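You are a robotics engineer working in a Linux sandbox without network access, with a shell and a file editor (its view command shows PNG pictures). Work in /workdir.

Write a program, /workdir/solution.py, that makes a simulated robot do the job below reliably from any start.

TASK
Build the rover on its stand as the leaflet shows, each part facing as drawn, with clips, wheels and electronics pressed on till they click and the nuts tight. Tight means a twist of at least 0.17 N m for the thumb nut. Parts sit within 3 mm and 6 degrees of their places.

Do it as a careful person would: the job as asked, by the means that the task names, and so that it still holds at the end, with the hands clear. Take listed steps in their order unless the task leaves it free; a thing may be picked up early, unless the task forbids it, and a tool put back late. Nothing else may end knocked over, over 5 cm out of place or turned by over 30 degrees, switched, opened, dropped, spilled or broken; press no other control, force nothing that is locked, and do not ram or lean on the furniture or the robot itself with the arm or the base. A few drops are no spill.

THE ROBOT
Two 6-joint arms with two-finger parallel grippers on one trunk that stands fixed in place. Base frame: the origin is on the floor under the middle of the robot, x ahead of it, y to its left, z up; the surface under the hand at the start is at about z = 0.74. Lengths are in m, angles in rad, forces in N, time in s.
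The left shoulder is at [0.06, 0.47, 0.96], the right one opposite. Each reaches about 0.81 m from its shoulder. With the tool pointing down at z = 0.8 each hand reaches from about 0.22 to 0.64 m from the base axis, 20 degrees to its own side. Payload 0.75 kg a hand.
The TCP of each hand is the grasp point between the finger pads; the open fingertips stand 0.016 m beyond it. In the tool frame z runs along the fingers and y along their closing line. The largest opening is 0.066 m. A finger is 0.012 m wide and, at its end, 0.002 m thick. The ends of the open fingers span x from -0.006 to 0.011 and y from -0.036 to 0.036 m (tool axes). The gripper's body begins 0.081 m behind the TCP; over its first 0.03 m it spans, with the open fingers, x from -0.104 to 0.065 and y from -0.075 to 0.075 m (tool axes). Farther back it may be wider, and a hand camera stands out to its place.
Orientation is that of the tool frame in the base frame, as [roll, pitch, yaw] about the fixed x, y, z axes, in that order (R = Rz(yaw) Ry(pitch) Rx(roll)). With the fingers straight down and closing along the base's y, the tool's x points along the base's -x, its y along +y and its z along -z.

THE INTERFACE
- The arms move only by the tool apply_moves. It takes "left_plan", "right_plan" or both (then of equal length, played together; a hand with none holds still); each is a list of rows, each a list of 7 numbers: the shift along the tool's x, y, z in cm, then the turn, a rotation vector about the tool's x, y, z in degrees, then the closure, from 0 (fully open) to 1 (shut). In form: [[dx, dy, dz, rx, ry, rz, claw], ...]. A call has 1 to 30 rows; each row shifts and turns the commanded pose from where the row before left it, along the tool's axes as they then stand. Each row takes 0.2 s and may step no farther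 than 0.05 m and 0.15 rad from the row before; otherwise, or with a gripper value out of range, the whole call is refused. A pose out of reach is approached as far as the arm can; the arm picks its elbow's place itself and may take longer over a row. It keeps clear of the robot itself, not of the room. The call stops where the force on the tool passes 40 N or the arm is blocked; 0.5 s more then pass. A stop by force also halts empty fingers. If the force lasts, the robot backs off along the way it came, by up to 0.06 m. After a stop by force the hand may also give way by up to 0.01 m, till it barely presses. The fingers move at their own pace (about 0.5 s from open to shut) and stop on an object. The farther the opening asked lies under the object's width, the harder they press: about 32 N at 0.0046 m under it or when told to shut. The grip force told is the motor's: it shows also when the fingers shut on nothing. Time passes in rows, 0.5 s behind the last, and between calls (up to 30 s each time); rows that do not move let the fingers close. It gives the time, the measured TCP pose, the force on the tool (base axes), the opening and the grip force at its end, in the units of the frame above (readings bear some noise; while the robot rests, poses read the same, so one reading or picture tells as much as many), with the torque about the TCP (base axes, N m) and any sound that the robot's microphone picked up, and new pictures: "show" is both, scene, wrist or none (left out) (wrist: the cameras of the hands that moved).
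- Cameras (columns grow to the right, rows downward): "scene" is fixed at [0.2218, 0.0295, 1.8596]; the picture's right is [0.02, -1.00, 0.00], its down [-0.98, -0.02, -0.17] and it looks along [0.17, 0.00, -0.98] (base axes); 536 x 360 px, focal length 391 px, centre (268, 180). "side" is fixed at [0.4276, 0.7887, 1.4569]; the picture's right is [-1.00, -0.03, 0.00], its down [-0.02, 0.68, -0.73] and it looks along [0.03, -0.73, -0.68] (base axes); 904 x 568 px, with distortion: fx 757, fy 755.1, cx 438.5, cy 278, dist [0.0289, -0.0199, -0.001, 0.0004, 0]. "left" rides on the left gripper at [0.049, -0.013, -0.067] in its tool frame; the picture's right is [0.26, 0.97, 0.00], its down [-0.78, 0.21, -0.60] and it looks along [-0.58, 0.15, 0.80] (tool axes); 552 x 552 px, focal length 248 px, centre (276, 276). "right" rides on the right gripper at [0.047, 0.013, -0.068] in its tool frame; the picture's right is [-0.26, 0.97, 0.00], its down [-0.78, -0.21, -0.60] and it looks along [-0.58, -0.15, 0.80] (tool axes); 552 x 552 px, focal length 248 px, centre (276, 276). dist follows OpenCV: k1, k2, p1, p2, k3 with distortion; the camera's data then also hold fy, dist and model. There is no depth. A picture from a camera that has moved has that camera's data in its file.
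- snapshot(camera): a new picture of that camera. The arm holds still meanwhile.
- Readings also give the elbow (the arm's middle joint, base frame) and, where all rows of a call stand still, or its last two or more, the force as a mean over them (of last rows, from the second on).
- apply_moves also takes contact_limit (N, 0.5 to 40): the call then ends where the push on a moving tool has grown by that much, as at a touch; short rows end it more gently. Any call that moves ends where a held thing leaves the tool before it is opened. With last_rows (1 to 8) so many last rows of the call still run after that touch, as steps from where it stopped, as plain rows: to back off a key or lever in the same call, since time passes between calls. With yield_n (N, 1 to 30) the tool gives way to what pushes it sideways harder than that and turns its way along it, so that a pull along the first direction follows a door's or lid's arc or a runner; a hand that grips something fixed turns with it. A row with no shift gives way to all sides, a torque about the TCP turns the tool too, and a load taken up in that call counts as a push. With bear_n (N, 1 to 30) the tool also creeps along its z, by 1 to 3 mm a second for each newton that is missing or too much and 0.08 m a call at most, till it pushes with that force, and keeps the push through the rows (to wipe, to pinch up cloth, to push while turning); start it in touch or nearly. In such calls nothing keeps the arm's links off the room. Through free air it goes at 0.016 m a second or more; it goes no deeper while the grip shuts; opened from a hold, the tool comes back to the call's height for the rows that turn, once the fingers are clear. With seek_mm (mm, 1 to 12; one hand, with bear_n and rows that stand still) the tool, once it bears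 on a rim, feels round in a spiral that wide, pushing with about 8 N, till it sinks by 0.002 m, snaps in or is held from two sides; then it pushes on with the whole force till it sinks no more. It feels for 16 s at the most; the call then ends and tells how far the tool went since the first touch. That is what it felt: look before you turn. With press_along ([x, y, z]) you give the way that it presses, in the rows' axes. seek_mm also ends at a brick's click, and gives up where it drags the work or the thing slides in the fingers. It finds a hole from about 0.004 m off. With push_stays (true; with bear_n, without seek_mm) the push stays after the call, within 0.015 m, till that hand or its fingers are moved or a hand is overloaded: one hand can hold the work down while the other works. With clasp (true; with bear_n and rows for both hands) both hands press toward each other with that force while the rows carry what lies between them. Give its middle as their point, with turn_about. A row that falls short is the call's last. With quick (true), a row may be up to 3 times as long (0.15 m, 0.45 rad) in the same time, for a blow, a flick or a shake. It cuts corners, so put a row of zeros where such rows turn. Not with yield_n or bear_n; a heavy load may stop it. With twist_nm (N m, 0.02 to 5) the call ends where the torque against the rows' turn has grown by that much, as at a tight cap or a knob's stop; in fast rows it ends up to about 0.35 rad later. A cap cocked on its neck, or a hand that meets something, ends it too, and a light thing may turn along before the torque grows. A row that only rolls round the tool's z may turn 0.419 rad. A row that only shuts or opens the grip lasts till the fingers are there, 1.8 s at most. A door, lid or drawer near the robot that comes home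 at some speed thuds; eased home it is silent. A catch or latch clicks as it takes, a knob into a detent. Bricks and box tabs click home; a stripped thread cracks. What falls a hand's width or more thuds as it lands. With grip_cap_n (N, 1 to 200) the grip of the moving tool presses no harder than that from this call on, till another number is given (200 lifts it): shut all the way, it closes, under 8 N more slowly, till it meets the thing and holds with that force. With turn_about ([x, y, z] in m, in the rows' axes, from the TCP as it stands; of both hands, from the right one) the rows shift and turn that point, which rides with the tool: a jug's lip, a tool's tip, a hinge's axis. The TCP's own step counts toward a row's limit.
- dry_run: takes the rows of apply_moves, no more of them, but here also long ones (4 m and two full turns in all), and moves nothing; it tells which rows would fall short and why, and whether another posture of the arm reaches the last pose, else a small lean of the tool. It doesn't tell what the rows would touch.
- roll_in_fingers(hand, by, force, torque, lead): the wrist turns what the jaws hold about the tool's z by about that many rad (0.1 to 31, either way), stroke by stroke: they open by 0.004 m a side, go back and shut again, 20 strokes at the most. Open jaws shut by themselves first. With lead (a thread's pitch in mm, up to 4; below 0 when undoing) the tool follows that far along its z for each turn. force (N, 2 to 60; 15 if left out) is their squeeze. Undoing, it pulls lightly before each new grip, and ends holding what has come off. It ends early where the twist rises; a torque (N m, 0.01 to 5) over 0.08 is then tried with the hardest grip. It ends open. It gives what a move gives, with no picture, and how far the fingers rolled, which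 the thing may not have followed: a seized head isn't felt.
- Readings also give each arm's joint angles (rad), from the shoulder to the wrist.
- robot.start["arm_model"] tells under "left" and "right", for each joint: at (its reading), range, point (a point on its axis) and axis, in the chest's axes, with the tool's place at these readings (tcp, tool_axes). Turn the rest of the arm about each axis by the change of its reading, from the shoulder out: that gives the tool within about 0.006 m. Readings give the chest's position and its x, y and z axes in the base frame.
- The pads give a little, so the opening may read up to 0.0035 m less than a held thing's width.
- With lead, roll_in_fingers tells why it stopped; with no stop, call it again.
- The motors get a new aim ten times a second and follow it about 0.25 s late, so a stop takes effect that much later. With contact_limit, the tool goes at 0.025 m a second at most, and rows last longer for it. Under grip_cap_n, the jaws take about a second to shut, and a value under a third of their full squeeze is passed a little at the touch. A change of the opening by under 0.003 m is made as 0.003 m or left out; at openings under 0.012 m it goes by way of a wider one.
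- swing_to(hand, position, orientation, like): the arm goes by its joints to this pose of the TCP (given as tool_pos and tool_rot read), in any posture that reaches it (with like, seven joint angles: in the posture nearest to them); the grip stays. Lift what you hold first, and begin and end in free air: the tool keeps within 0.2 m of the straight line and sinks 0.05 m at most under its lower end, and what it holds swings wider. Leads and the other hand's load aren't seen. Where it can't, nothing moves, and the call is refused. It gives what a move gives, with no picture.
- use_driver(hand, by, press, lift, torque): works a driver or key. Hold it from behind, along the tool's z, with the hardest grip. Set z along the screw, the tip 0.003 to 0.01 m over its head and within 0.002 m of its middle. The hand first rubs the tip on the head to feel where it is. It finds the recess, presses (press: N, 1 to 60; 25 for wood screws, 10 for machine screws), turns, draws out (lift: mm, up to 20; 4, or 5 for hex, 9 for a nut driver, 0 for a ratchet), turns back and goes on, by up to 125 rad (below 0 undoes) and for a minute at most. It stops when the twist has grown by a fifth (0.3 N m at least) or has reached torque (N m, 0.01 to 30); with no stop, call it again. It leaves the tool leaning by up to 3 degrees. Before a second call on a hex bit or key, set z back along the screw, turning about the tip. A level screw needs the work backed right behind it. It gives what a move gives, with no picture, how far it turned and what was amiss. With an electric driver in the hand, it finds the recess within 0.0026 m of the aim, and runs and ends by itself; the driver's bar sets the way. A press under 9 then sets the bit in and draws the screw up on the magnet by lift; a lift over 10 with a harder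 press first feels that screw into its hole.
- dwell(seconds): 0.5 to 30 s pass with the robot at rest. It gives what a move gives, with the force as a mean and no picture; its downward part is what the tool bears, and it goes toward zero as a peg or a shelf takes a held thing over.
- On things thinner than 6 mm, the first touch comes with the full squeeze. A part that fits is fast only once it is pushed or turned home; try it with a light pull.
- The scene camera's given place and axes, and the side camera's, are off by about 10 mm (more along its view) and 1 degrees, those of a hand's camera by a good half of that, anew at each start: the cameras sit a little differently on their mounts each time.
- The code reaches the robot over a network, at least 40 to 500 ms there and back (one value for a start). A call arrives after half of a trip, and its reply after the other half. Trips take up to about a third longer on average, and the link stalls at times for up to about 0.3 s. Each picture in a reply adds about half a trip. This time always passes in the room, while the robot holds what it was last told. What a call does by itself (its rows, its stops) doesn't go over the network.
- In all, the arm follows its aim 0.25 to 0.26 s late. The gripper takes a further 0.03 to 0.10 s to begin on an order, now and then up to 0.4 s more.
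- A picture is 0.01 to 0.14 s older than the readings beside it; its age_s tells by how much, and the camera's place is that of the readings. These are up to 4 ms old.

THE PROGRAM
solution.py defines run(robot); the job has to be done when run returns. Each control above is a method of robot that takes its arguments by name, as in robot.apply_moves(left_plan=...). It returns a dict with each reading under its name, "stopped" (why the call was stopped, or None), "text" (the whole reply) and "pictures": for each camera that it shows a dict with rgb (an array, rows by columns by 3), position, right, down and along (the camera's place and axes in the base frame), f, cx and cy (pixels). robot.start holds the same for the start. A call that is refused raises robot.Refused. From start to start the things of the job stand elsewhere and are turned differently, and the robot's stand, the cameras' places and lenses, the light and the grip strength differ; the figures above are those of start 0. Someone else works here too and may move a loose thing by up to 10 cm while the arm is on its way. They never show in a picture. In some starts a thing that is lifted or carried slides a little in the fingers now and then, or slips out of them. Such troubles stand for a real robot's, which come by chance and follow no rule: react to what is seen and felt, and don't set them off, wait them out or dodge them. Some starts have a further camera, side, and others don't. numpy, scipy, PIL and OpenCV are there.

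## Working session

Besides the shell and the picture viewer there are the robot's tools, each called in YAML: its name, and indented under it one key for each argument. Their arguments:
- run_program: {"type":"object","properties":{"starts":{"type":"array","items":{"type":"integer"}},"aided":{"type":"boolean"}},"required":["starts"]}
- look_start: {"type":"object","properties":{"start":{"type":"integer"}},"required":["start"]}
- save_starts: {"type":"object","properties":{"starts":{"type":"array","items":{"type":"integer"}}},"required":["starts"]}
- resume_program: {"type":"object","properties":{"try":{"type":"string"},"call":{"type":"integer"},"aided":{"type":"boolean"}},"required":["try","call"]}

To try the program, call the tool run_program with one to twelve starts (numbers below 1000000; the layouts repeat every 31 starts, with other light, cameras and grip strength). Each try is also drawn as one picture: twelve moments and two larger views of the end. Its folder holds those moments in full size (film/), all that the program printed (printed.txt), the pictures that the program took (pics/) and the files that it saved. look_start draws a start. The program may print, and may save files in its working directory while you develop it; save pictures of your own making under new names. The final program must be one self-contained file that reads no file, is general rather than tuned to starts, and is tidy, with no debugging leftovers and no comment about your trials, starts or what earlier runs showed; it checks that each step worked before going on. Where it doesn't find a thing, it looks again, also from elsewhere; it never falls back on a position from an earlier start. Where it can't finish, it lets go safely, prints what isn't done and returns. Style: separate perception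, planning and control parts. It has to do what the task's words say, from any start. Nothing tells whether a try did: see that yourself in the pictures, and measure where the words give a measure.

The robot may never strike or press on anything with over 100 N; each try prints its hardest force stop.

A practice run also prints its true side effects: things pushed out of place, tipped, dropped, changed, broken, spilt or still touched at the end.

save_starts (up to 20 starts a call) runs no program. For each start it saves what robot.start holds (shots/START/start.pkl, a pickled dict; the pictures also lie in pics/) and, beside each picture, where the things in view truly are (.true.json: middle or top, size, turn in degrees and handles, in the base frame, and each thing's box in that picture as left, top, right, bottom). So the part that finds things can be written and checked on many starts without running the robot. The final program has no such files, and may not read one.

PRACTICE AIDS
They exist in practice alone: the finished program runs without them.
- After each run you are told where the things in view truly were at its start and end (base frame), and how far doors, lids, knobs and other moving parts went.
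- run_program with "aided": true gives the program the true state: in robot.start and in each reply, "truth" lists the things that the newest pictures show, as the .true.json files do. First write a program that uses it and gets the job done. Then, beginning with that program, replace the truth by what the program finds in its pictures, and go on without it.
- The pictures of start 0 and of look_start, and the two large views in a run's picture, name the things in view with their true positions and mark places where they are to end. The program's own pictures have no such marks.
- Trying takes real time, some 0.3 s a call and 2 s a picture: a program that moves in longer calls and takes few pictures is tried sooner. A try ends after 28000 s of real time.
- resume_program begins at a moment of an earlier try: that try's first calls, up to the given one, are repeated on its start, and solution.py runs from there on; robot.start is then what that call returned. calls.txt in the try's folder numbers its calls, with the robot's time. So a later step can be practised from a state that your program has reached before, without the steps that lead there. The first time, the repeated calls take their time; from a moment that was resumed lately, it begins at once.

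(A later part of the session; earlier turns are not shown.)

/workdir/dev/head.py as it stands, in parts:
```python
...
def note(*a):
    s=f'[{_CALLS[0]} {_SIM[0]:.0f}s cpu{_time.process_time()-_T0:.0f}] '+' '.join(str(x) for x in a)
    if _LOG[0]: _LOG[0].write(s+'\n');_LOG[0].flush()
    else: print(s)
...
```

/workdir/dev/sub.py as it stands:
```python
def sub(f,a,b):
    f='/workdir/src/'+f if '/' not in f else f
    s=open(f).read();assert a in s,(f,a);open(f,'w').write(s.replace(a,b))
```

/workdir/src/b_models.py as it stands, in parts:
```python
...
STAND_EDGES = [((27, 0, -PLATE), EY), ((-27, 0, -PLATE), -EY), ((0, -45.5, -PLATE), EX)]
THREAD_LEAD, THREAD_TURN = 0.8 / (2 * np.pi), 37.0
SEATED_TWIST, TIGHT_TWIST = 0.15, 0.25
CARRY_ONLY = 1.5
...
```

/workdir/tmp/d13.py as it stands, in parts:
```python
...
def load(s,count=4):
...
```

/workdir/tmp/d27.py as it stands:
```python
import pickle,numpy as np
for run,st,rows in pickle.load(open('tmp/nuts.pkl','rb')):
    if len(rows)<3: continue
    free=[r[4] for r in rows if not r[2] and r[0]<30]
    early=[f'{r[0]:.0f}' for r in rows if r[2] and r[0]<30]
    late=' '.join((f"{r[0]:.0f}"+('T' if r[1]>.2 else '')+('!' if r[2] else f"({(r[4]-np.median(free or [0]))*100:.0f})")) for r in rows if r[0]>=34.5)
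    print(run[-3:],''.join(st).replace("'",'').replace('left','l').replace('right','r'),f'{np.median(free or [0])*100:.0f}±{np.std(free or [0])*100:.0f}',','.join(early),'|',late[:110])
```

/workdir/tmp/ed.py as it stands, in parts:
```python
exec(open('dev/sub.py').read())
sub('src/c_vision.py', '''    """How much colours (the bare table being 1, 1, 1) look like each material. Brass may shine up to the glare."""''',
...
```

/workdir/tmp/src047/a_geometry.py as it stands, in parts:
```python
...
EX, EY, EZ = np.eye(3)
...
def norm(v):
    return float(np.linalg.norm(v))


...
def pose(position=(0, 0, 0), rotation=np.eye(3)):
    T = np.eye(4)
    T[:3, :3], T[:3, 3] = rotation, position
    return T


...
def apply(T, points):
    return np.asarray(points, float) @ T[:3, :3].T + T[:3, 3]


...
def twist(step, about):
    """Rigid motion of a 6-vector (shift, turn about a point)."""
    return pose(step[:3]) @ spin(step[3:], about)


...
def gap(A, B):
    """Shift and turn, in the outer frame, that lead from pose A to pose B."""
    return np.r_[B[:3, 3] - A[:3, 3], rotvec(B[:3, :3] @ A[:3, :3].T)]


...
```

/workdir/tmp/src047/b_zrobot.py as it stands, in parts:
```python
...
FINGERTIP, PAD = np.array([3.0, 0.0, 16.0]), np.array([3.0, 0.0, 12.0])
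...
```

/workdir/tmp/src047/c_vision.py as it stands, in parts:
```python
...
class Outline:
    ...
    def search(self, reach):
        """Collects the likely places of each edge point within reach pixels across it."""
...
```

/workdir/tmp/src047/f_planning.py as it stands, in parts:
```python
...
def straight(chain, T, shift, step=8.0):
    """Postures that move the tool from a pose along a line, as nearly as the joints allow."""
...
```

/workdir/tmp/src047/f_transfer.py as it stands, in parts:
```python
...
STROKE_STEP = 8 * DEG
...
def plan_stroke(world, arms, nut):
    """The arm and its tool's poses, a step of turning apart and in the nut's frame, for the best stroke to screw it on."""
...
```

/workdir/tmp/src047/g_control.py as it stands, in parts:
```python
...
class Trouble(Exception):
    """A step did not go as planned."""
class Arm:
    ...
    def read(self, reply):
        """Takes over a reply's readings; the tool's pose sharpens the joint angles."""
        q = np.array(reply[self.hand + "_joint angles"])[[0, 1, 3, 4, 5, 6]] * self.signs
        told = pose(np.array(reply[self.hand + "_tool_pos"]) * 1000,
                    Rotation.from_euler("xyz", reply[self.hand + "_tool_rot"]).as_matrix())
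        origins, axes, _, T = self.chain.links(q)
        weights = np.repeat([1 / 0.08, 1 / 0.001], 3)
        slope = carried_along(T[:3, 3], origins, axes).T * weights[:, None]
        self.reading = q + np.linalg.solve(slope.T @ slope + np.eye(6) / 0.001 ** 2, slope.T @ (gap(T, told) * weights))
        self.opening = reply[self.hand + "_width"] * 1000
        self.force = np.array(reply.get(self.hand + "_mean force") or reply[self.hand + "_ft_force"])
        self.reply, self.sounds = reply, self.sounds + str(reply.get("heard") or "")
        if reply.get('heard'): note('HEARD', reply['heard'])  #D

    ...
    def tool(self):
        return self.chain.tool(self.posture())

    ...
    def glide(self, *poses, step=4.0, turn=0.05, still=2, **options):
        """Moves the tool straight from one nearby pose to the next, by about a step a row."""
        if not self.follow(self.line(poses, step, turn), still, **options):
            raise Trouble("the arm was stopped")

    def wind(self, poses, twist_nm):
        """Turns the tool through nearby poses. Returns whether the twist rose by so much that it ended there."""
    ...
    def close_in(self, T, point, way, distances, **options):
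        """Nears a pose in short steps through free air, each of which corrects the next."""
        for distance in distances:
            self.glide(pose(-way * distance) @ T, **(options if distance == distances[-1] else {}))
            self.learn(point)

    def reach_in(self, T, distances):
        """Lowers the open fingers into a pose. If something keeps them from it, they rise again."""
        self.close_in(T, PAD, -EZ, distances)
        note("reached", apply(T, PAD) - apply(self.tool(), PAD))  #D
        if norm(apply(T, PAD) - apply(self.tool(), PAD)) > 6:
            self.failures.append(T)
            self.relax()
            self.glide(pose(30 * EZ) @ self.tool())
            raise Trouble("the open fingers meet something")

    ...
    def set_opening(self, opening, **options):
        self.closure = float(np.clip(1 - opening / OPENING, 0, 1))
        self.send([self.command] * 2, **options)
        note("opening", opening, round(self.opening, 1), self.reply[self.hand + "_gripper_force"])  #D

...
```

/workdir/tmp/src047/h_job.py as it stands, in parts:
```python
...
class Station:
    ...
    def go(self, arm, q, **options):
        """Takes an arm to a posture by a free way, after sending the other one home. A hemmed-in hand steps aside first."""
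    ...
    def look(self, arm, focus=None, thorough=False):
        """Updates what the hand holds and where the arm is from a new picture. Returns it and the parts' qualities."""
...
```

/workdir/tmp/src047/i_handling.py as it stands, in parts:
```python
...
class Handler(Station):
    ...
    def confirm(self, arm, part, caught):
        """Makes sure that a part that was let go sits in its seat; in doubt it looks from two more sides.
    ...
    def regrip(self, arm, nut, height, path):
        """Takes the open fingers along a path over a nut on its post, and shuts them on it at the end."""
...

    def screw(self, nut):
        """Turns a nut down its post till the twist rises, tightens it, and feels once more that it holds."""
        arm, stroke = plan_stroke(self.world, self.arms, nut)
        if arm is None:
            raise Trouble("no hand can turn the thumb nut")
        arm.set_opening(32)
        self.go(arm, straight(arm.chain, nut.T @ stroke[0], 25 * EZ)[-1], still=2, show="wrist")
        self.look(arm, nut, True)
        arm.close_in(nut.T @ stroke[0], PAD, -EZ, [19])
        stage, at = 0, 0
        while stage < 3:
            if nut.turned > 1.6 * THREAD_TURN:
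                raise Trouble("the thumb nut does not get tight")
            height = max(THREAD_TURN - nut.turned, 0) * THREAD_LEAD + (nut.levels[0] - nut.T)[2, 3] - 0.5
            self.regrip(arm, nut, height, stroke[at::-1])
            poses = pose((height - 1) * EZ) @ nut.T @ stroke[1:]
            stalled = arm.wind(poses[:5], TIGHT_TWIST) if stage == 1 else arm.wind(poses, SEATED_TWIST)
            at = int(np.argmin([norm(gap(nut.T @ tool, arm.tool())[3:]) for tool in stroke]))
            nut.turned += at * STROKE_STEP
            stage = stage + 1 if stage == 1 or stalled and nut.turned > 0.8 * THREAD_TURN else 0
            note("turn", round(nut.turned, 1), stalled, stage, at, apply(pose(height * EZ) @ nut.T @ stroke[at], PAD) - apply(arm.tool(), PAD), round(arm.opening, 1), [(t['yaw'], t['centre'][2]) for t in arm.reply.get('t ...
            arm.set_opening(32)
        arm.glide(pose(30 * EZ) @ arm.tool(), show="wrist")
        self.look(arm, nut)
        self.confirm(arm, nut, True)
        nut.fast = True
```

```bash
cd /workdir && cat src/j_build.py
```

```text
class Builder(Handler):
    """Works through the leaflet."""

    def __init__(self, robot):
        super().__init__(robot)
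        self.seats = [seat for step in assembly_steps() for seat in step]
        self.clearings, self.searches, self.prepared, self.retired = collections.Counter(), 0, False, False

    def host_pose(self, kind):
        """Where a host is, or where it will be."""
        seated = [part for part in self.world.of(kind) if not part.loose()]
        seat = next((seat for seat in self.seats if seat.kind is kind), None)
        return seated[0].T if seated else self.host_pose(seat.host) @ seat.T

    def goals(self, seats):
        return [Stop(self.host_pose(seat.host), seat) for seat in seats]

    def filled(self, seat):
        return any(part.seat is seat and part.fast for part in self.world.parts)

    def open_seats(self, kind):
        return [seat for seat in self.seats if seat.kind is kind and not self.filled(seat)]

    def holder(self):
        return next((arm for arm in self.arms if arm.held), None)

    def put_aside(self, part, keep_out=(), depth=0):
        """Moves a part to a free place from which it can later go to its seat."""
        goals = self.goals(self.open_seats(part.kind))
        _, visits = plan_transfers(self.world, self.arms, part, goals, aside=True, keep_out=keep_out)
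        if not visits:
            self.rescue(part, depth)
            raise Trouble(f"there was no way to put the {part.kind.name} aside")
        if self.make_way(part, visits[:2], keep_out, depth + 1):
            self.take(visits[0], part)
            self.park(visits[1])

    def rescue(self, part, depth=0):
        """Looks closely at a part for which there is no plan; if it is still there, fetches it to a better place."""
        self.search_around(part.middle(), part)
        for found in self.world.of(part.kind):
            if found.loose() and norm(found.middle() - part.middle()) < 10:
                visits = plan_fetch(self.world, self.arms, found)
                if visits and self.make_way(found, visits, (), depth + 1):
                    self.fetch(visits[0], found)

    def make_way(self, part, visits, keep_out=(), depth=0):
        """True if nothing is in the way of the visits; otherwise it puts one thing aside."""
        blockers = [blocker for visit in visits for blocker in visit.blockers if blocker is not part]
        if blockers and depth > 2:
            raise Trouble("too many things are in the way")
        if blockers:
            self.put_aside(blockers[0], [*keep_out, *(thing for visit in visits for thing in visit.space(part.kind))], depth)
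        return not blockers

    def endangered(self, part):
        """Whether a loose part lies where the rover is to be, or where it will be out of the hands' reach in its turn."""
        kinds, stand = [seat.kind for seat in self.seats], self.world.of(STAND)[0]
        earlier = self.seats[:kinds.index(part.kind)]
        if not earlier or norm(part.middle() - stand.middle()) > 260:
            return False
        if clearance(part.solid(), Thing(rover_shadow(len(earlier) >= kinds.index(WHEEL)), stand.T)) < 8:
            return True
        fixed = [thing for thing in self.world.obstacles() if thing.part is None or not thing.part.loose()]
        rover = [Thing(seat.kind.body, self.host_pose(seat.host) @ seat.T) for seat in earlier if not self.filled(seat)]
        return plan_pinch(self.arms, part, fixed + rover)[0] >= plan_pinch(self.arms, part, fixed)[0] + 4

    def clear_stand(self):
        """True if no loose part is endangered by the rover; otherwise it puts one aside, in four tries at most."""
        for part in self.world.parts:
            if part.loose() and self.clearings[part] < 4:
                self.clearings[part] += 1
                if self.endangered(part):
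                    self.put_aside(part)
                    return False
                self.clearings[part] = 4
        return True

    def search_rover(self, kind):
        """Looks whether a missing part has fallen into a seat or lies on the rover."""
        hosts = [part for part in self.world.of(CHASSIS) + self.world.of(DECK) if part.fast]
        if kind not in self.missing() or not hosts:
            return
        top, pictures = hosts[-1], []
        for arm, y in itertools.product(self.arms, (-35, 35)):
            outward = unit((top.middle() - arm.chain.shoulder) * [1, 1, 0])
            pictures.append(self.view(arm, apply(top.T, (0, y, 15)), 200, unit(0.3 * outward - EZ), y / 50))
        finder = Finder(self.world, [picture for picture in pictures if picture])
        finder.tighten()
        for seat in self.open_seats(kind):
            if seat.host is top.kind or seat.kind is NUT and top.kind is DECK:
                self.find_seated(seat, finder.pictures)
        if kind in self.missing():
            finder.find(kind, 1, top.T[2, 3] - TABLE_Z + np.array([0, 10, 21]))

    def search_dropped(self, kind, spot):
        """Looks for a part that has left the fingers over a place."""
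        if norm((spot - self.world.of(STAND)[0].middle())[:2]) < 140:
            self.search_rover(kind)
        if kind in self.missing():
            self.search_around(spot)

    def find_seated(self, seat, pictures):
        """Enters a part that pictures show in a seat. One that sits there well and needs no more counts as fast."""
        part = Part(seat.kind, self.host_pose(seat.host) @ seat.T, seat)
        quality, part.T, share = self.misfit(part, pictures)
        if quality > 0.33 and share < 2 and not any(other.seat is seat for other in self.world.parts):
            part.levels, part.fast = [part.T], seat.fix == "drop" and quality > 0.42 and share < 0.7
            self.world.parts.append(part)

    def choose(self, seat):
        """The part that is easiest to bring to a seat, and the visits for that. One that sits there amiss comes first."""
        best, goals = (np.inf, [], None), self.goals([seat])
        for part in sorted(self.candidates(seat), key=lambda part: part.middle()[1] * np.sign(seat.T[0, 3])):
            if best[0] > 2 * Transfers.TRANSFER:
                best = min(best, (*plan_transfers(self.world, self.arms, part, goals), part), key=lambda entry: entry[0])
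        if not best[1]:
            for part in self.candidates(seat):
                self.rescue(part)
            raise Trouble(f"no {seat.kind.name} could be brought to its seat")
        return best[2], best[1]

    def candidates(self, seat):
        parts = self.world.of(seat.kind)
        return [part for part in parts if part.seat is seat] or [part for part in parts if part.loose()]

    def put(self, visit):
        if visit.stop.seat:
            self.mount(visit)
        else:
            self.park(visit)

    def go_on_with(self, arm, seat):
        """Finds a new way for a part that is still in a hand."""
        load, due = arm.held, arm.held.kind is seat.kind
        goals = self.goals([seat] if due else self.open_seats(load.kind))
        visits = []
        if not load.absences and not arm.slipped():
            visits = plan_transfers(self.world, self.arms, load, goals, arm, load.refused or not due)[1]
        if visits and not visits[0].blockers:
            self.put(visits[0])
        else:
            self.unload(arm)

    def advance(self, seat):
        """Makes one transfer toward filling a seat."""
        if self.holder():
            return self.go_on_with(self.holder(), seat)
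        self.update_map()
        if not self.candidates(seat):
            self.search_rover(seat.kind)
            self.take_stock([seat.kind])
            if not self.candidates(seat):
                raise Trouble(f"no {seat.kind.name} is to be found")
            return
        for part in self.world.parts:
            if part.seat is seat and seat.fix in ("screw", "squeeze"):
                return self.screw(part) if seat.fix == "screw" else self.squeeze(part)
        if self.clear_stand():
            part, visits = self.choose(seat)
            if self.make_way(part, visits):
                if visits[1].stop.seat and part.kind in (CHASSIS, DECK) and part.loose():
                    self.rehearse(visits[1])
                self.take(visits[0], part)
                self.put(visits[1])

    def recover(self):
        """Gets the empty hands clear after a trouble, and looks for a part that has left the fingers."""
        for arm in self.arms:
            if arm.lost:
                arm.relax()
            if arm.held:
                arm.set_opening(0)
            dropped = arm.held and not arm.gripping() and arm.held.kind
            if dropped:
                arm.held = None
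            if arm.held is None and arm.closure == 1:
                arm.set_opening(arm.opening + 10)
                arm.glide(pose(30 * EZ) @ arm.tool())
                arm.set_opening(max(arm.opening, 35))
            if dropped:
                self.search_dropped(dropped, apply(arm.tool(), PAD))

    def persist(self, step, done, patience):
        """Repeats a step till it has done its work, recovering from so many troubles. Returns whether it has."""
        troubled = False
        for _ in range(patience + 20):
            if done() or patience < 0:
                break
            try:
                if troubled:
                    self.recover()
                troubled = False
                step()
            except (Trouble, self.robot.Refused) as trouble:
                print(f"Trouble: {trouble}")
                note("TROUBLE", trouble)  #D
                troubled, patience = True, patience - 1
            if not troubled: checkpoint(self)  #D
        return done()

    def fill(self, seat):
        return self.persist(lambda: self.advance(seat), lambda: self.filled(seat), 8)

    def prepare(self):
        """Calibrates the arms and maps the table. A nut may lie hidden under the deck till that is taken away."""
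        if not self.world.sightings:
            self.searches += 1
            self.get_bearings(self.searches % 2 == 0)
        self.take_stock([*KIT, PEG_PLATE, SOCKET_BLOCK], (0, 1))
        self.take_stock(set(KIT) - {NUT}, (2,))
        self.prepared = True

    def retire(self):
        """Lays down what a hand still holds, and takes both hands away from the table."""
        self.recover()
        if self.holder():
            self.unload(self.holder())
        for arm in self.arms:
            self.go(arm, arm.home)
        self.retired = True

    def work(self):
        """Builds the rover as far as it can, and tells what is not done."""
        if self.persist(self.prepare, lambda: self.prepared, 3):
            all(self.fill(seat) for seat in self.seats)
        self.persist(self.retire, lambda: self.retired, 2)
        undone = [seat.kind.name for seat in self.seats if not self.filled(seat)]
        print("Not done: " + ", ".join(undone) if undone else "The rover is built.")


def run(robot):
    Builder(robot).work()
```

```bash
cd /workdir && export OMP_NUM_THREADS=1 OPENBLAS_NUM_THREADS=1 && python3 tmp/d27.py | cut -c1-170 | head -80
```

```text
101 (r,16,20) 8±2  | 36(-5) 38(1) 40(27) 41! 42T(14) 42!
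101 (l,11,25) 8±3  | 35(1) 36(-2) 38(2) 39! 39T! 39!
101 (r,26,0) 4±4  | 35(-4) 38! 38T! 38!
101 (l,26,0) 2±4  | 35(-1) 38! 39T! 39!
103 (r,21,10) 8±2  | 36(-3) 39(19) 39! 40T(4) 40!
103 (r,13,30) 10±3  | 35(-2) 36! 37T(-6) 39(20) 39! 40T(1) 40!
103 (r,26,0) 4±4  | 35(2) 38(10) 38! 39T! 39!
103 (r,26,0) 4±3  | 35(6) 38! 39T! 39!
106 (r,26,5) 6±2  | 35(2) 38! 38T! 38!
106 (r,14,25) 7±3  | 34(2) 36(-2) 38(-1) 38! 39T(-1) 40!
106 (r,14,0) 2±4  | 34(2) 36(4) 38(16) 38! 39T! 39!
106 (l,26,0) 5±2  | 35(1) 38(5) 38! 39T! 39!
112 (r,13,35) 10±2  | 35(-1) 37(1) 38(18) 39! 40T(9) 40!
112 (l,11,30) 7±3  | 35(5) 36(4) 38(0) 39(1) 40(6) 40! 41T! 41!
112 (r,26,0) 4±4  | 35(-4) 38! 38T! 38!
112 (l,26,0) 4±3  | 35(4) 38! 39T! 39!
116 (r,23,5) 4±1  | 37(-1) 38! 38T! 39!
116 (r,12,25) 6±3 26 | 35(3) 36(1) 38(21) 40(20) 40! 40T! 40!
116 (r,26,0) 0±1  | 35(6) 38! 39T! 39!
116 (r,26,0) 3±3  | 35(0) 38! 39T(31) 39!
121 (r,13,30) 9±2  | 35(-1) 37(-2) 38(32) 38! 39T(18) 41(13) 41! 42T(-1) 44(16) 45(15) 45! 46T! 47(19) 48! 48T(15) 50(27) 50! 50T! 
121 (l,9,35) 8±3  | 35(-8) 36(4) 37(1) 38(5) 39(36) 40! 40T(29) 40!
121 (r,26,0) 4±1  | 35(0) 38! 38T! 38!
121 (l,26,0) 3±3  | 35(5) 38(6) 38! 39T! 39!
t93 (l,6,35) 7±3  | 35(-2) 36(-1) 36(2) 37(1) 38(3) 38! 39T! 39!
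t93 (l,16,30) 10±2  | 36(-2) 38(8) 39! 39T! 39!
t93 (l,26,0) 2±2  | 35(0) 38! 38T! 38!
t95 (r,12,35) 13±3  | 35(-1) 37(-2) 38(13) 40(23) 41! 41T! 43(35) 43! 43T! 43!
t95 (l,7,45) 12±3  | 35(-1) 36(-6) 37(-3) 38(-1) 38(16) 39! 40T(24) 40!
t95 (r,26,0) 4±4  | 35(-6) 38! 38T! 38!
t95 (r,16,20) 12±2  | 36(2) 38(1) 38! 38T! 38!
t96 (r,14,35) 8±3  | 34(1) 36(4) 38(24) 40(16) 41! 41T(12) 42!
t96 (l,10,25) 7±3  | 35(-1) 36(3) 38(7) 39(0) 39! 40T(5) 40!
t96 (r,26,0) 0±2  | 35(8) 38! 38T! 38!
t96 (l,26,0) 6±2  | 35(-2) 38! 38T! 38!
t99 (l,8,30) 10±2  | 35(4) 36(6) 37(1) 38(20) 39(25) 39! 40T! 40!
t99 (l,18,15) 7±2  | 36(0) 38(14) 38! 39T(10) 39!
t99 (l,26,0) 3±2  | 35(1) 38! 38T! 38!
t99 (l,26,0) 2±3  | 35(-4) 38! 38T! 39!
311 (r,13,25) 7±2  | 35(-2) 37(3) 38! 38T! 40(38) 42(35) 42! 43T(17) 43!
311 (r,9,35) 8±3 20,23,24,24,28,29 | 35(4) 36(5) 38(0) 39(42) 39! 39T(18) 39!
311 (r,26,0) 2±2  | 35(3) 38! 38T! 38!
311 (r,26,5) 6±2  | 35(-3) 38(24) 38!
311 (r,26,5) 0±0  | 38! 39T! 39!
317 (r,13,35) 9±3  | 35(9) 37(-2) 38! 39T(31) 39!
317 (l,11,30) 8±2  | 35(-1) 36(3) 38(6) 39(37) 39! 40T! 40!
317 (r,26,0) 4±2  | 35(0) 38! 38T! 39!
317 (l,26,0) 4±3  | 35(-2) 38(4) 38! 38T! 38!
325 (r,13,35) 9±3  | 36(-1) 37(-3) 38! 39T(6) 40(10) 42(26) 42! 43T(24) 44(24) 46(26) 48(21) 48! 49T(29) 50(19) 52(25) 52! 53T(0) 5
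326 (l,20,20) 9±2  | 34(1) 37(3) 38! 39T(36) 39!
326 (l,26,0) 4±1  | 35(-2) 38! 38T! 39!
326 (l,26,0) -0±4  | 35(4) 38! 39T(30) 39!
326 (l,26,0) 0±3  | 35(3) 38! 39T(21) 39!
327 (r,14,25) 10±2  | 34(2) 36(-4) 38(22) 38! 39T! 39!
327 (r,6,35) 2±4  | 35(-0) 36(24) 36(-2) 37! 38T(22) 38!
327 (r,26,0) 3±2  | 35(4) 38! 38T! 39!
327 (r,26,0) 5±2  | 35(-6) 38! 39T! 39!
328 (l,15,35) 12±3 28 | 35(2) 36! 37T(-2) 37!
328 (l,25,5) 7±3  | 37(-2) 38! 38T! 38!
328 (r,26,0) 1±2  | 35(-1) 38! 38T! 38!
328 (l,26,0) 2±3  | 35(5) 38(15) 39! 39T(24) 40!
330 (r,14,35) 7±3  | 34(0) 36(-2) 38(11) 40! 40T(14) 41!
330 (l,21,10) 5±2  | 36(-1) 39! 40T(25) 40!
330 (r,26,0) 3±3  | 35(-3) 38! 39T! 39!
330 (l,26,0) 5±3  | 35(-1) 38! 39T(22) 39!
331 (l,9,30) 10±2  | 35(-1) 36(2) 37(3) 38(2) 38! 39T(31) 39!
331 (l,19,20) 8±3  | 35(0) 38(7) 40(14) 43(-4) 43! 44T(35) 46(29) 46! 47T! 47!
331 (l,26,0) 4±2  | 35(0) 38! 39T! 39!
331 (l,26,0) 4±4  | 35(-2) 38(2) 39! 39T(18) 40!
334 (l,6,35) 12±4  | 35(-5) 36(0) 36(2) 37(6) 38(-2) 38(23) 38! 39T(11) 39!
334 (l,15,25) 11±2  | 35(0) 37(-1) 38! 38T! 38!
334 (l,26,0) 4±1  | 35(-1) 38! 39T!
334 (l,26,0) 0±0  | 39! 39T! 39!
334 (l,26,0) 1±2  | 35(3) 38! 39T(9) 39!
336 (r,20,15) 10±4  | 34(-4) 37(2) 38! 39T! 39!
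336 (r,12,25) 9±5  | 35(4) 37(4) 37! 38T(1) 38!
336 (r,26,0) 4±3  | 35(-3) 38(12) 39! 39T! 39!
336 (r,26,0) 6±3  | 35(3) 38! 39T! 39!
337 (l,11,15) 6±2  | 35(5) 36(-2) 38(0) 38! 39T(9) 39!
337 (l,26,0) 6±3  | 35(-2) 38! 38T! 38!
```

```bash
cd /workdir && cat > tmp/d29.py <<'E'
import pickle,numpy as np
E=[];L=[];T=[]
for run,st,rows in pickle.load(open('tmp/nuts.pkl','rb')):
    if len(rows)<3: continue
    free=np.median([r[4] for r in rows if not r[2] and r[0]<30] or [0])
    tilt=int(st[-1].strip(')'))
    for r in rows:
        if r[2]:
            (E if r[0]<34 else T if r[1]>.2 else L).append((round((r[4]-free)*100),tilt,run[-3:],round(r[0],1),r[5]))
print('early',[e[0] for e in E])
for name,X in (('seat',L),('tight',T)):
    print(name,'vertical',sorted(e[0] for e in X if e[1]<10))
    print(name,'tilted',sorted(e[0] for e in X if e[1]>=10))
print([e for e in L+T if e[0]<10])
E
python3 tmp/d29.py; grep -n "STROKE_STEP" src/*.py | head -3
```

```text
early [-10, -12, -7, -12, -12, -12, -14, -18, -22, -18]
seat vertical [-40, -35, -34, -32, -30, -29, -29, -28, -28, -28, -27, -26, -26, -26, -26, -26, -26, -25, -25, -25, -25, -24, -24, -24, -24, -24, -24, -24, -24, -23, -23, -23, -22, -22, -22, -22, -22, -22, -22, -21, -21, -21, -20, -20, -20, -19, -19, -18, -18, -18, -18, -18, -17, -17, -17, -16, -16, -16, -16, -16, -16, -16, -16, -15, -15, -14, -14, -14, -14, -14, -13, -13, -12, -12, -12, -10, -10, -10, -10, -10, -9, -9, -9, -9, -8, -7, -6, -6]
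seat tilted [-48, -47, -46, -43, -40, -38, -37, -36, -36, -36, -36, -35, -34, -34, -32, -32, -32, -31, -31, -31, -30, -30, -30, -30, -29, -28, -28, -27, -27, -27, -27, -26, -26, -25, -25, -25, -25, -25, -25, -24, -24, -24, -24, -24, -23, -23, -23, -23, -23, -23, -22, -22, -22, -22, -22, -22, -21, -21, -21, -20, -20, -20, -19, -19, -19, -19, -19, -19, -18, -17, -17, -17, -16, -16, -16, -16, -16, -16, -16, -15, -15, -15, -13, -13, -8, -4]
tight vertical [-33, -30, -29, -28, -26, -26, -23, -23, -22, -22, -22, -21, -21, -20, -20, -20, -18, -18, -16, -16, -16, -15, -15, -14, -14, -13, -13, -12, -12, -12, -12, -10, -10, -10, -8, -6, 2]
tight tilted [-38, -35, -34, -32, -30, -30, -29, -29, -27, -25, -23, -22, -22, -22, -22, -18, -16, -11, -8]
[(-17, 20, '101', 40.8, 7), (-23, 20, '101', 41.6, 1), (-34, 25, '101', 38.7, 7), (-31, 25, '101', 39.0, 1), (-24, 0, '101', 38.3, 24), (-40, 0, '101', 38.5, 0), (-17, 0, '101', 38.4, 25), (-19, 0, '101', 38.8, 0), (-24, 10, '103', 39.2, 1), (-24, 10, '103', 40.2, 2), (-21, 30, '103', 36.4, 9), (-23, 30, '103', 38.8, 0), (-25, 30, '103', 39.5, 0), (-25, 0, '103', 38.5, 1), (-21, 0, '103', 38.8, 1), (-21, 0, '103', 38.3, 24), (-9, 0, '103', 38.8, 0), (-14, 5, '106', 38.1, 23), (-32, 5, '106', 38.4, 1), (-19, 25, '106', 38.5, 3), (-19, 25, '106', 39.5, 2), (-8, 0, '106', 38.5, 3), (-10, 0, '106', 39.2, 1), (-10, 0, '106', 38.5, 1), (-16, 0, '106', 39.1, 2), (-16, 35, '112', 39.2, 5), (-25, 35, '112', 40.2, 2), (-16, 30, '112', 40.5, 0), (-19, 30, '112', 41.1, 0), (-18, 0, '112', 38.0, 22), (-22, 0, '112', 38.4, 0), (-12, 0, '112', 38.3, 24), (-26, 0, '112', 38.7, 0), (-10, 5, '116', 38.3, 10), (-22, 5, '116', 38.8, 2), (-23, 25, '116', 39.7, 1), (-19, 25, '116', 40.2, 2), (-26, 0, '116', 38.3, 24), (-14, 0, '116', 38.8, 0), (-26, 0, '116', 38.3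, 24), (-22, 0, '116', 39.1, 1), (-40, 30, '121', 38.5, 0), (-29, 30, '121', 41.2, 2), (-43, 30, '121', 45.2, 0), (-38, 30, '121', 47.6, 3), (-27, 30, '121', 50.0, 0), (-28, 30, '121', 50.4, 0), (-16, 35, '121', 39.7, 4), (-16, 35, '121', 40.4, 0), (-24, 0, '121', 38.0, 22), (-26, 0, '121', 38.5, 0), (-10, 0, '121', 38.5, 1), (-18, 0, '121', 39.0, 2), (-31, 35, 't93', 38.1, 3), (-26, 35, 't93', 39.0, 1), (-8, 30, 't93', 38.8, 8), (-22, 30, 't93', 38.8, 0), (-24, 0, 't93', 38.0, 22), (-16, 0, 't93', 38.5, 2), (-25, 35, 't95', 40.6, 5), (-47, 35, 't95', 42.6, 0), (-36, 35, 't95', 43.4, 3), (-46, 45, 't95', 38.8, 2), (-36, 45, 't95', 39.7, 1), (-22, 0, 't95', 38.1, 23), (-34, 0, 't95', 38.5, 1), (-30, 20, 't95', 38.1, 3), (-48, 20, 't95', 38.4, 1), (-32, 35, 't96', 40.6, 5), (-30, 35, 't96', 41.9, 4), (-21, 25, 't96', 39.2, 2), (-23, 25, 't96', 40.2, 2), (-16, 0, 't96', 38.0, 22), (-14, 0, 't96', 38.4, 2), (-24, 0, 't96', 38.1, 23), (-24, 0, 't96', 38.5, 0), (-18, 30, 't99', 39.2, 1), (-30, 30, 't99', 40.4, 4), (-22, 15, 't99', 38.1, 1), (-20, 15, 't99', 39.1, 2), (-9, 0, 't99', 38.0, 22), (-24, 0, 't99', 38.1, 0), (-15, 0, 't99', 38.1, 23), (-15, 0, 't99', 38.8, 2), (-22, 25, '311', 38.4, 11), (-19, 25, '311', 42.2, 3), (-25, 25, '311', 42.9, 0), (-16, 35, '311', 38.7, 0), (-22, 35, '311', 39.4, 0), (-20, 0, '311', 38.0, 22), (-30, 0, '311', 38.3, 1), (-26, 5, '311', 38.4, 0), (-17, 5, '311', 38.5, 1), (-29, 5, '311', 38.8, 1), (-30, 35, '317', 38.3, 10), (-34, 35, '317', 39.0, 0), (-19, 30, '317', 39.4, 2), (-21, 30, '317', 39.9, 2), (-23, 0, '317', 38.0, 22), (-28, 0, '317', 38.7, 1), (-20, 0, '317', 38.4, 0), (-26, 0, '317', 38.5, 0), (-13, 35, '325', 38.0, 6), (-23, 35, '325', 42.2, 1), (-26, 35, '325', 48.0, 1), (-35, 35, '325', 52.4, 2), (-25, 35, '325', 55.0, 2), (-32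, 35, '325', 57.2, 2), (-24, 20, '326', 38.5, 10), (-27, 20, '326', 39.4, 1), (-16, 0, '326', 38.3, 24), (-22, 0, '326', 38.8, 2), (-16, 0, '326', 38.1, 23), (-12, 0, '326', 38.8, 0), (-9, 0, '326', 38.1, 23), (-21, 0, '326', 39.0, 1), (-24, 25, '327', 38.4, 2), (-32, 25, '327', 39.0, 2), (-4, 35, '327', 36.9, 4), (-20, 35, '327', 37.8, 2), (-24, 0, '327', 38.1, 23), (-25, 0, '327', 38.8, 2), (-23, 0, '327', 38.3, 24), (-25, 0, '327', 38.7, 0), (-16, 35, '328', 36.0, 5), (-16, 35, '328', 37.4, 5), (-25, 5, '328', 38.1, 9), (-27, 5, '328', 38.5, 1), (-16, 0, '328', 38.0, 22), (-24, 0, '328', 38.5, 1), (-18, 0, '328', 38.7, 2), (-14, 0, '328', 39.5, 1), (-13, 35, '330', 39.7, 11), (-15, 35, '330', 40.8, 3), (-15, 10, '330', 39.0, 19), (-15, 10, '330', 39.7, 0), (-23, 0, '330', 38.3, 24), (-17, 0, '330', 38.7, 0), (-9, 0, '330', 38.1, 23), (-16, 0, '330', 39.0, 1), (-20, 30, '331', 38.5, 4), (-31, 30, '331', 39.2, 0), (-27, 20, '331', 42.9, 1), (-24, 20, '331', 46.4, 2), (-27, 20, '331', 46.9, 2), (-19, 0, '331', 38.4, 25), (-14, 0, '331', 39.0, 0), (-6, 0, '331', 38.7, 2), (-16, 0, '331', 39.8, 3), (-36, 35, '334', 38.5, 1), (-37, 35, '334', 39.4, 1), (-22, 25, '334', 38.0, 6), (-28, 25, '334', 38.5, 0), (-28, 0, '334', 38.3, 24), (-7, 0, '334', 38.8, 0), (-13, 0, '334', 39.4, 0), (-18, 0, '334', 38.1, 23), (-18, 0, '334', 39.1, 2), (-25, 15, '336', 38.4, 9), (-36, 15, '336', 38.7, 0), (-17, 25, '336', 37.3, 3), (-23, 25, '336', 38.0, 0), (-29, 0, '336', 38.7, 2), (-28, 0, '336', 39.0, 1), (-13, 0, '336', 38.4, 25), (-35, 0, '336', 39.0, 0), (-17, 15, '337', 38.3, 4), (-22, 15, '337', 39.2, 2), (-20, 0, '337', 38.0, 22), (-22, 0, '337', 38.4, 0), (-12, 0, '337', 38.1, 23), (-22, 0, '337', 38.4, 0), (-10, 0, '337', 38.3, 24), (-6, 0, '337', 38.8, 2), (-38, 25, '101', 38.8,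 1), (-20, 0, '101', 38.5, 2), (-26, 0, '101', 38.8, 3), (-22, 0, '103', 38.7, 1), (-10, 0, '103', 38.8, 4), (-20, 5, '106', 38.3, 1), (-12, 0, '106', 39.1, 4), (-16, 0, '106', 38.8, 2), (-8, 30, '112', 41.1, 4), (-18, 0, '112', 38.4, 3), (-12, 0, '112', 38.7, 3), (-16, 5, '116', 38.5, 2), (-16, 25, '116', 39.9, 2), (2, 0, '116', 38.8, 4), (-25, 30, '121', 45.5, 2), (-35, 30, '121', 50.4, 3), (-30, 0, '121', 38.5, 4), (-29, 0, '121', 38.7, 1), (-11, 35, 't93', 38.8, 5), (-22, 30, 't93', 38.8, 0), (-12, 0, 't93', 38.3, 2), (-34, 35, 't95', 41.1, 3), (-30, 35, 't95', 43.0, 3), (-22, 0, 't95', 38.4, 2), (-32, 20, 't95', 38.3, 1), (-14, 0, 't96', 38.1, 1), (-18, 0, 't96', 38.5, 3), (-29, 30, 't99', 39.8, 4), (-10, 0, 't99', 38.1, 1), (-6, 0, 't99', 38.5, 3), (-18, 25, '311', 38.4, 0), (-26, 0, '311', 38.1, 1), (-23, 5, '311', 38.7, 1), (-22, 30, '317', 39.7, 2), (-22, 0, '317', 38.5, 4), (-15, 0, '317', 38.5, 1), (-22, 35, '325', 55.3, 2), (-23, 35, '325', 57.5, 2), (-14, 0, '326', 38.5, 2), (-29, 25, '327', 38.7, 2), (-15, 0, '327', 38.5, 3), (-21, 0, '327', 38.7, 3), (-23, 5, '328', 38.4, 2), (-12, 0, '328', 38.4, 3), (-13, 0, '330', 38.7, 3), (-27, 20, '331', 46.6, 2), (-10, 0, '331', 39.0, 4), (-22, 25, '334', 38.5, 4), (-21, 0, '334', 38.8, 4), (-13, 0, '334', 39.4, 4), (-30, 15, '336', 38.7, 2), (-33, 0, '336', 38.8, 1), (-28, 0, '336', 39.0, 4), (-20, 0, '337', 38.4, 3), (-16, 0, '337', 38.4, 2), (-8, 0, '337', 38.5, 2)]
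src/f_transfer.py:7:STROKE_STEP = 8 * DEG
src/f_transfer.py:271:        tools = np.array([spin(-k * STROKE_STEP * EZ) @ pose(EZ) @ grasp.T for k in range(70)])
src/i_handling.py:362:            nut.turned += at * STROKE_STEP
```

```bash
cd /workdir && cat > tmp/e1.py <<'E'
exec(open('dev/sub.py').read())
sub('src/b_models.py', '''THREAD_LEAD, THREAD_TURN = 0.8 / (2 * np.pi), 37.0
SEATED_TWIST, TIGHT_TWIST = 0.15, 0.25''', '''THREAD_LEAD, THREAD_TURN = 0.8 / (2 * np.pi), 38.0
FREE_TWIST, SEATED_TWIST, TIGHT_TWIST = 0.1, 0.15, 0.3''')
sub('src/g_control.py', '''        self.opening = reply[self.hand + "_width"] * 1000
''', '''        self.opening, self.twist = reply[self.hand + "_width"] * 1000, reply[self.hand + "_torque"][2]
''')
s=open('src/i_handling.py').read()
i=s.index('    def screw(self, nut):')
s=s[:i]+'''    def screw(self, nut):
        """Turns a nut down its post till the twist rises, and then tightens it by two more firm strokes.

        A stroke is firm if it stalls, or if it ends with the fingers slipping under a risen twist.
        """
        arm, stroke = plan_stroke(self.world, self.arms, nut)
        if arm is None:
            raise Trouble("no hand can turn the thumb nut")
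        arm.set_opening(32)
        self.go(arm, straight(arm.chain, nut.T @ stroke[0], 25 * EZ)[-1], still=2, show="wrist")
        self.look(arm, nut, True)
        arm.close_in(nut.T @ stroke[0], PAD, -EZ, [19])
        free, firm, at = [FREE_TWIST], 0, 0
        while firm < 3:
            if nut.turned > 1.6 * THREAD_TURN:
                nut.turned = THREAD_TURN
                raise Trouble("the thumb nut does not get tight")
            first = max(len(stroke) - 9, 0) if firm else 0
            height = max(THREAD_TURN - nut.turned, 0) * THREAD_LEAD + (nut.levels[0] - nut.T)[2, 3] - 0.6
            self.regrip(arm, nut, height, stroke[first:at + 1][::-1] if at > first else stroke[at:first + 1])
            stalled = arm.wind(pose((height - 1) * EZ) @ nut.T @ stroke[first + 1:], TIGHT_TWIST if firm else SEATED_TWIST)
            at = int(np.argmin([norm(gap(nut.T @ tool, arm.tool())[3:]) for tool in stroke]))
            nut.turned += max(at - first, 1) * STROKE_STEP
            if nut.turned > (1 if firm else 0.9) * THREAD_TURN:
                firm += stalled or arm.twist > np.median(free) + SEATED_TWIST
            elif not stalled:
                free.append(arm.twist)
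            note("turn", round(nut.turned, 1), stalled, firm, at - first, apply(pose(height * EZ) @ nut.T @ stroke[at], PAD) - apply(arm.tool(), PAD), round(arm.opening, 1), round(arm.twist - np.median(free), 2))  #D
            arm.set_opening(32)
        arm.glide(pose(30 * EZ) @ arm.tool(), show="wrist")
        self.look(arm, nut)
        self.confirm(arm, nut, True)
        nut.fast = True
'''
open('src/i_handling.py','w').write(s)
E
python3 tmp/e1.py; cat dev/head.py | head -70; grep -n "reached" runs/047_start*/log.txt | python3 -c "
import sys,re,numpy as np
V=[]
for l in sys.stdin:
    m=re.search(r'reached \[(.*?)\]',l)
    if m: V.append([float(x) for x in m.group(1).replace(',',' ').split()])
V=np.array(V);n=np.linalg.norm(V,axis=1);print(len(V),np.percentile(n,[50,90,95,99]),(n>2.5).sum(),(n>3.5).sum());print(V[n>3.2].round(1).tolist())"
```

```text
import pickle as _pickle, os as _os, time as _time, sys as _sys, traceback as _tb
np.set_printoptions(precision=2,suppress=True,linewidth=220)
_LOG=[None];_CALLS=[0];_T0=_time.process_time();_SIM=[0]
def note(*a):
    s=f'[{_CALLS[0]} {_SIM[0]:.0f}s cpu{_time.process_time()-_T0:.0f}] '+' '.join(str(x) for x in a)
    if _LOG[0]: _LOG[0].write(s+'\n');_LOG[0].flush()
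    else: print(s)
_MOVES=[]
def note_move(arm,q,way): _MOVES.append((_CALLS[0],arm.hand,q,way,arm.reading,arm.command,arm.force,arm.trim.copy()))
class Recorder:
    def __init__(s,robot):
        s.robot=robot;s.start=robot.start;s.Refused=robot.Refused;s.f=open('tape.pkl','wb');s.dump('start',{},robot.start)
    def dump(s,name,k,r):
        r=dict(r)
        if name!='start' and r.get('pictures'): r['pictures']={c:{a:(cv2.imencode('.png',b)[1] if a=='rgb' else b) for a,b in p.items()} for c,p in r['pictures'].items()}
        _pickle.dump((_CALLS[0],name,k,r),s.f);s.f.flush()
    def __getattr__(s,name):
        def call(**k):
            _CALLS[0]+=1
            r=getattr(s.robot,name)(**k);_SIM[0]=r.get('time_s',_SIM[0]);s.dump(name,k,r);return r
        return call
def read_tape(path):
    out=[]
    with open(path,'rb') as f:
        while True:
            try: out.append(_pickle.load(f))
            except (EOFError,_pickle.UnpicklingError): return out
def unpack(r):
    r=dict(r)
    if r.get('pictures'): r['pictures']={c:{a:(cv2.imdecode(b,1) if a=='rgb' and b.ndim<3 else b) for a,b in p.items()} for c,p in r['pictures'].items()}
    return r
class Replay:
    class Refused(Exception): pass
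    class End(BaseException): pass
    def __init__(s,path,at=None):
        s.tape=read_tape(path+'/tape.pkl');s.start=s.tape[0][3];s.k=0
        if at is not None: s.k=[t[0] for t in s.tape].index(at)
    def __getattr__(s,name):
        def call(**k):
            s.k+=1
            if s.k>=len(s.tape): raise s.End()
            n,nm,kk,r=s.tape[s.k];_CALLS[0]=n;_SIM[0]=r.get('time_s',_SIM[0])
            assert nm==name,(n,nm,name)
            return unpack(r)
        return call
class _P(_pickle.Pickler):
    def persistent_id(s,o):
        if isinstance(o,(Recorder,Replay)): return ('robot',)
        if isinstance(o,Kind): return ('kind',o.name)
        if isinstance(o,type) and globals().get(o.__name__) is o and o.__module__==Kind.__module__: return ('class',o.__name__)
        if isinstance(o,Shape):
            for k in globals().values():
                if isinstance(k,Kind):
                    if k.shape is o: return ('shape',k.name)
                    if k.body is o: return ('body',k.name)
    def reducer_override(s,o):
        if type(o).__module__==Kind.__module__ and not isinstance(o,type) and hasattr(o,'__dict__') and globals().get(type(o).__name__) is type(o):
            import copyreg
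            return copyreg._reconstructor,(type(o),object,None),o.__dict__
        return NotImplemented
def save_state(o,path):
    with open(path,'wb') as f: _P(f).dump((_CALLS[0],o))
def load_state(path,robot=None):
    kinds={k.name:k for k in globals().values() if isinstance(k,Kind)}
    class U(_pickle.Unpickler):
        def persistent_load(s,p):
            return robot if p[0]=='robot' else globals()[p[1]] if p[0]=='class' else kinds[p[1]] if p[0]=='kind' else getattr(kinds[p[1]],p[0])
    n,o=U(open(path,'rb')).load();_CALLS[0]=n;return o
def note_look(st,arm,picture,focus):
    if not _LOG[0]: return
1188 [1.22808794 2.60503504 2.9705841  4.07167447] 139 32
[[-3.2, -0.4, -1.5], [-2.7, 2.3, -1.5], [0.8, 0.6, 3.4], [-1.7, -0.5, -3.8], [0.1, 0.0, 3.2], [-0.1, -2.9, -1.9], [0.6, -0.0, 3.2], [0.3, 0.7, -3.9], [3.1, -3.7, -7.2], [-2.0, -0.6, -3.0], [-2.0, -1.0, -2.3], [-1.4, -1.4, -2.6], [1.2, 0.9, 3.8], [0.8, 0.7, 3.2], [1.3, 0.7, 3.3], [1.5, -2.4, 4.1], [-0.5, 0.4, -3.8], [-0.9, 0.7, -6.1], [-1.0, 0.6, -3.3], [-1.1, 1.5, -4.6], [2.0, -0.8, 2.5], [1.4, -0.2, 3.5], [2.4, 0.3, 4.8], [1.0, -1.6, -8.4], [1.2, 0.5, 3.5], [0.3, 0.1, 3.9], [1.0, 0.2, 3.6], [0.1, -1.3, 3.6], [3.2, -0.9, 2.8], [1.4, 0.5, 3.2], [0.7, 1.5, 3.9], [-1.4, -1.0, -2.7], [-0.2, 1.3, -3.6], [0.8, 2.2, 4.4], [1.1, -1.3, 3.0], [-2.6, 0.7, -1.9], [1.1, -1.1, 2.8], [-0.4, -0.8, 3.6], [-2.4, 1.3, -4.6], [0.8, -0.4, 3.1], [-1.2, 1.6, -5.3], [-1.8, -2.5, -2.1], [1.3, -1.1, 2.8], [2.1, -0.6, 3.3], [1.4, -1.6, 3.3]]
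```

```bash
cd /workdir && cat > tmp/e2.py <<'E'
exec(open('dev/sub.py').read())
sub('src/g_control.py', '''        note("reached", apply(T, PAD) - apply(self.tool(), PAD))  #D
        if norm(apply(T, PAD) - apply(self.tool(), PAD)) > 6:
''', '''        note("reached", apply(T, PAD) - apply(self.tool(), PAD))  #D
        if 3 < self.miss(T) < 6:
            self.close_in(T, PAD, -EZ, [0])
            note("corrected", apply(T, PAD) - apply(self.tool(), PAD))  #D
        if self.miss(T) > 5:
''')
sub('src/g_control.py', '''    def reach_in(self, T, distances):''', '''    def miss(self, T):
        """How far the finger pads are from where they would be in a pose."""
        return norm(apply(T, PAD) - apply(self.tool(), PAD))

    def reach_in(self, T, distances):''')
E
python3 tmp/e2.py; cat tmp/par.sh; cat dev/plan_all.py; sed -n 1,60p dev/plan_lib.py; sed -n 70,120p dev/head.py
```

```text
#!/bin/bash
# par.sh "S list" args : plan_all on two cores
export OMP_NUM_THREADS=1 OPENBLAS_NUM_THREADS=1; cd /workdir; l="$1"; shift
echo $l | tr ' ' '\n' | xargs -P2 -I{} sh -c "python3 dev/plan_all.py {} $* > tmp/pl{}.txt 2>&1"; for s in $l; do cat tmp/pl$s.txt; done
# plan_all.py S.. [-v] [-k KIND]: whole assembly, planning only
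exec(open('/workdir/dev/plan_lib.py').read())
args=sys.argv[1:];verbose='-v' in args;only=[globals()[a] for a in args if a.isupper()]
_LOG[0]=open('/dev/null','w');checkpoint=lambda st:None
def desc(v): return f"{v.arm.hand[0]}w{v.grasp.width:.0f}t{angle_between(v.T[:3, 2], -EZ) / DEG:.0f}"
for s in [a for a in args if a.isdigit()]:
    st=stock(s);W=st.world;line=[];t0=time.time();print('=====',s,'stand',W.of(STAND)[0].T[:2,3].round(),'missing',[k.name for k in st.missing()])
    def take(v,p): st.cur=(v,p)
    def park(v): p=st.cur[1];p.T=v.stop.becomes.T;st.clearings[p]=0;line.append(f'({p.kind.name[-6:]} {desc(st.cur[0])})')
    def mount(v): p=st.cur[1];p.T=v.stop.T;p.seat=v.stop.seat;p.fast=p.seat.fix in ('drop','click');line.append(f'{p.kind.name[-6:]} {desc(v)}')
    def squeeze(p):
        c,v=plan_pinch(st.arms,p,W.obstacles(),WHEEL_AND_MOTOR)
        if not v: raise Trouble('no squeeze')
        p.fast=True;line.append(f'(sq {desc(v[0])} {c:.1f})')
    def screw(p):
        a,k=plan_stroke(W,st.arms,p)
        if a is None: raise Trouble('no stroke')
        p.fast=True;line.append(f'(st {a.hand[0]}{len(k)})')
    def fetch(v,p):
        a=v.arm;a.held=Load(p.kind,inv(v.T)@p.T,inv(p.T)@v.T,30);W.remove(p);a.tool=lambda:v.T;T=plan_unloading(W,a)
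        line.append(f'(FETCH {p.kind.name} {desc(v)} {T is not None})');p.T=p.kind.settled(T@a.held.T);a.held=None;W.parts.append(p);st.clearings[p]=0;del a.tool
    st.squeeze,st.screw,st.fetch=squeeze,screw,fetch
    st.rehearse=st.search_around=lambda *a:None;st.take,st.park,st.mount,st.take_stock,st.update_map=take,park,mount,(lambda *a:None),(lambda:None)
    for seat in st.seats:
        loose=[p for p in W.of(seat.kind) if p.loose()]
        if not loose: continue
        try:
            if only and seat.kind not in only: raise Trouble('skip')
            for k in range(10):
                try: st.advance(seat)
                except Trouble as t:
                    print('  trouble',t)
                    if k>1: raise
                if st.filled(seat): break
            else: raise Trouble('LOOP')
        except Trouble as t:
            if str(t)!='skip':
                print('  FAIL',seat.kind.name,seat.T[:2,3],t)
                if verbose: diag(st,Stop(loose[0].T),loose[0],'PICK');diag(st,st.goals([seat])[0],loose[0],'SEAT')
            loose=[p for p in W.of(seat.kind) if p.seat is seat]+loose;loose[0].T=st.goals([seat])[0].T;loose[0].seat=seat;loose[0].fast=True
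    print('  %d transfers %.0fs:'%(len(line),time.time()-t0),', '.join(line if '-a' in args else [l for l in line if l[0]=='(']),flush=True)
exec(open('/workdir/dev/lib.py').read())
import collections
def stock(s):
    fs=sorted(glob.glob(f'/workdir/stocks/{s}.pkl'))
    st=load_state(fs[0]) if fs else load_state(f'/workdir/tmp/found{s}.pkl')[0]
    st.__class__=Builder;st.seats=[x for step in assembly_steps() for x in step];W=st.world;st.clearings=collections.Counter();W.__dict__.setdefault("around_deck",[]);W.__dict__.setdefault("disturbed",set())
    for p in W.parts: p.seat=None;p.part=None;p.levels=None;p.absences=0;p.fast=False
    for p in W.clutter: p.part=None
    for a in st.arms:
        c=a.calibration;a.held=None;a.failures=[];a.chain=c.chain=Chain(a.chain.shoulder)
        if not hasattr(c,'local'): c.local,c.local_doubt,c.locality=np.zeros(6),np.diag(c.LOCAL_SPREAD**2),np.zeros(6)
    W.clutter[0]=Thing(trunk_shape(),np.eye(4))
    if not fs: W.table=np.vstack([p.middle() for p in W.parts if p.kind is not LEAFLET]+[apply(W.of(LEAFLET)[0].T,[(0,-200,0),(0,200,0)])])
    return st
def diag(st,stop,part,name):
    K=part.kind;W=st.world
    holds=[(a,g) for a in st.arms for g in grasps_of(K)];room=Room(W.obstacles(part))
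    tr=Transfers(K,holds,stop,[],[stop],room,room);c=tr.cost[0];out=collections.defaultdict(collections.Counter)
    for y,h in zip(*np.nonzero(np.isfinite(c))):
        a,g=holds[h];T=stop.poses(K)[0][y]@g.T;sh=gripper_shape(a.hand,g.opening)
        why={(o.part.kind.name if o.part else 'clutter') for r in (0,18,45) for o,d in room.within(Thing(sh,pose(r*EZ)@T),1)}
        if height_over_table(Thing(sh,T))<0.7: why.add('table')
        t=angle_between(T[:3,2],-EZ)/DEG*(-1 if T[2,0]>0 else 1)
        out[a.hand[0],round(g.width),int(round(t/10)*10)][','.join(sorted(w[:5] for w in why)) or 'OK']+=1
    print('   ',name,stop.T[:3,3].round(),'up',stop.T[2,:3].round(1),' '.join(f"{k[0]}w{k[1]}t{k[2]}:"+('OK%d'%v['OK'] if 'OK' in v else '/'.join(list(v)[:2])) for k,v in sorted(out.items())))
    if not _LOG[0]: return
    _os.makedirs('looks',exist_ok=True)
    things=[Part(p.kind,p.T) for p in st.world.parts if picture.share_seen(p)>0.1 and norm(p.middle()-picture.T[:3,3])<350]
    if arm.held: things.append(Part(arm.held.kind,picture.T@inv(arm.calibration.mount())@arm.held.T))
    save_state((picture.T,picture.f,picture.centre,arm.hand,picture.opening,arm.calibration.mount(),things,arm.held is not None),f'looks/{_CALLS[0]}.pkl')
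def checkpoint(st):
    if _LOG[0]: save_state(st,f'state{_CALLS[0]}.pkl');note('checkpoint',sum(st.filled(s) for s in st.seats))
def revive(path,robot):
    st=load_state(path,robot);st.__class__=Builder;old=getattr(st,'seats',[]);st.seats=[x for step in assembly_steps() for x in step]
    st.__dict__.setdefault('clearings',collections.Counter());st.__dict__.setdefault('searches',0);st.world.__dict__.setdefault('around_deck',[]);st.world.__dict__.setdefault('disturbed',set());st.__dict__.setdefault('surveys',0);st.prepared=True;st.retired=False
    for p in st.world.parts+[s.part for s in st.world.sightings]:
        p.__dict__.setdefault('levels',None);p.__dict__.setdefault('checked',False);p.__dict__.setdefault('absences',0);p.__dict__.setdefault('turned',0);p.__dict__.setdefault('fast',p.seat is not None)
        if p.seat is not None and p.seat not in st.seats: p.seat=min([x for x in st.seats if x.kind is p.kind],key=lambda x:norm((x.T-p.seat.T)[:3,3]))
    for a in st.arms:
        c=a.calibration
        for k,v in dict(aim=a.reading,bias=np.zeros(3),sounds='',failures=[]).items(): a.__dict__.setdefault(k,v)
        if not hasattr(a,'told'): a.restart(a.command,True)
        if a.bias.ndim==1: a.bias=np.eye(4)
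        if not hasattr(c,'local'): c.local,c.local_doubt,c.locality=np.zeros(6),np.diag(c.LOCAL_SPREAD**2),np.zeros(6)
    return st
```

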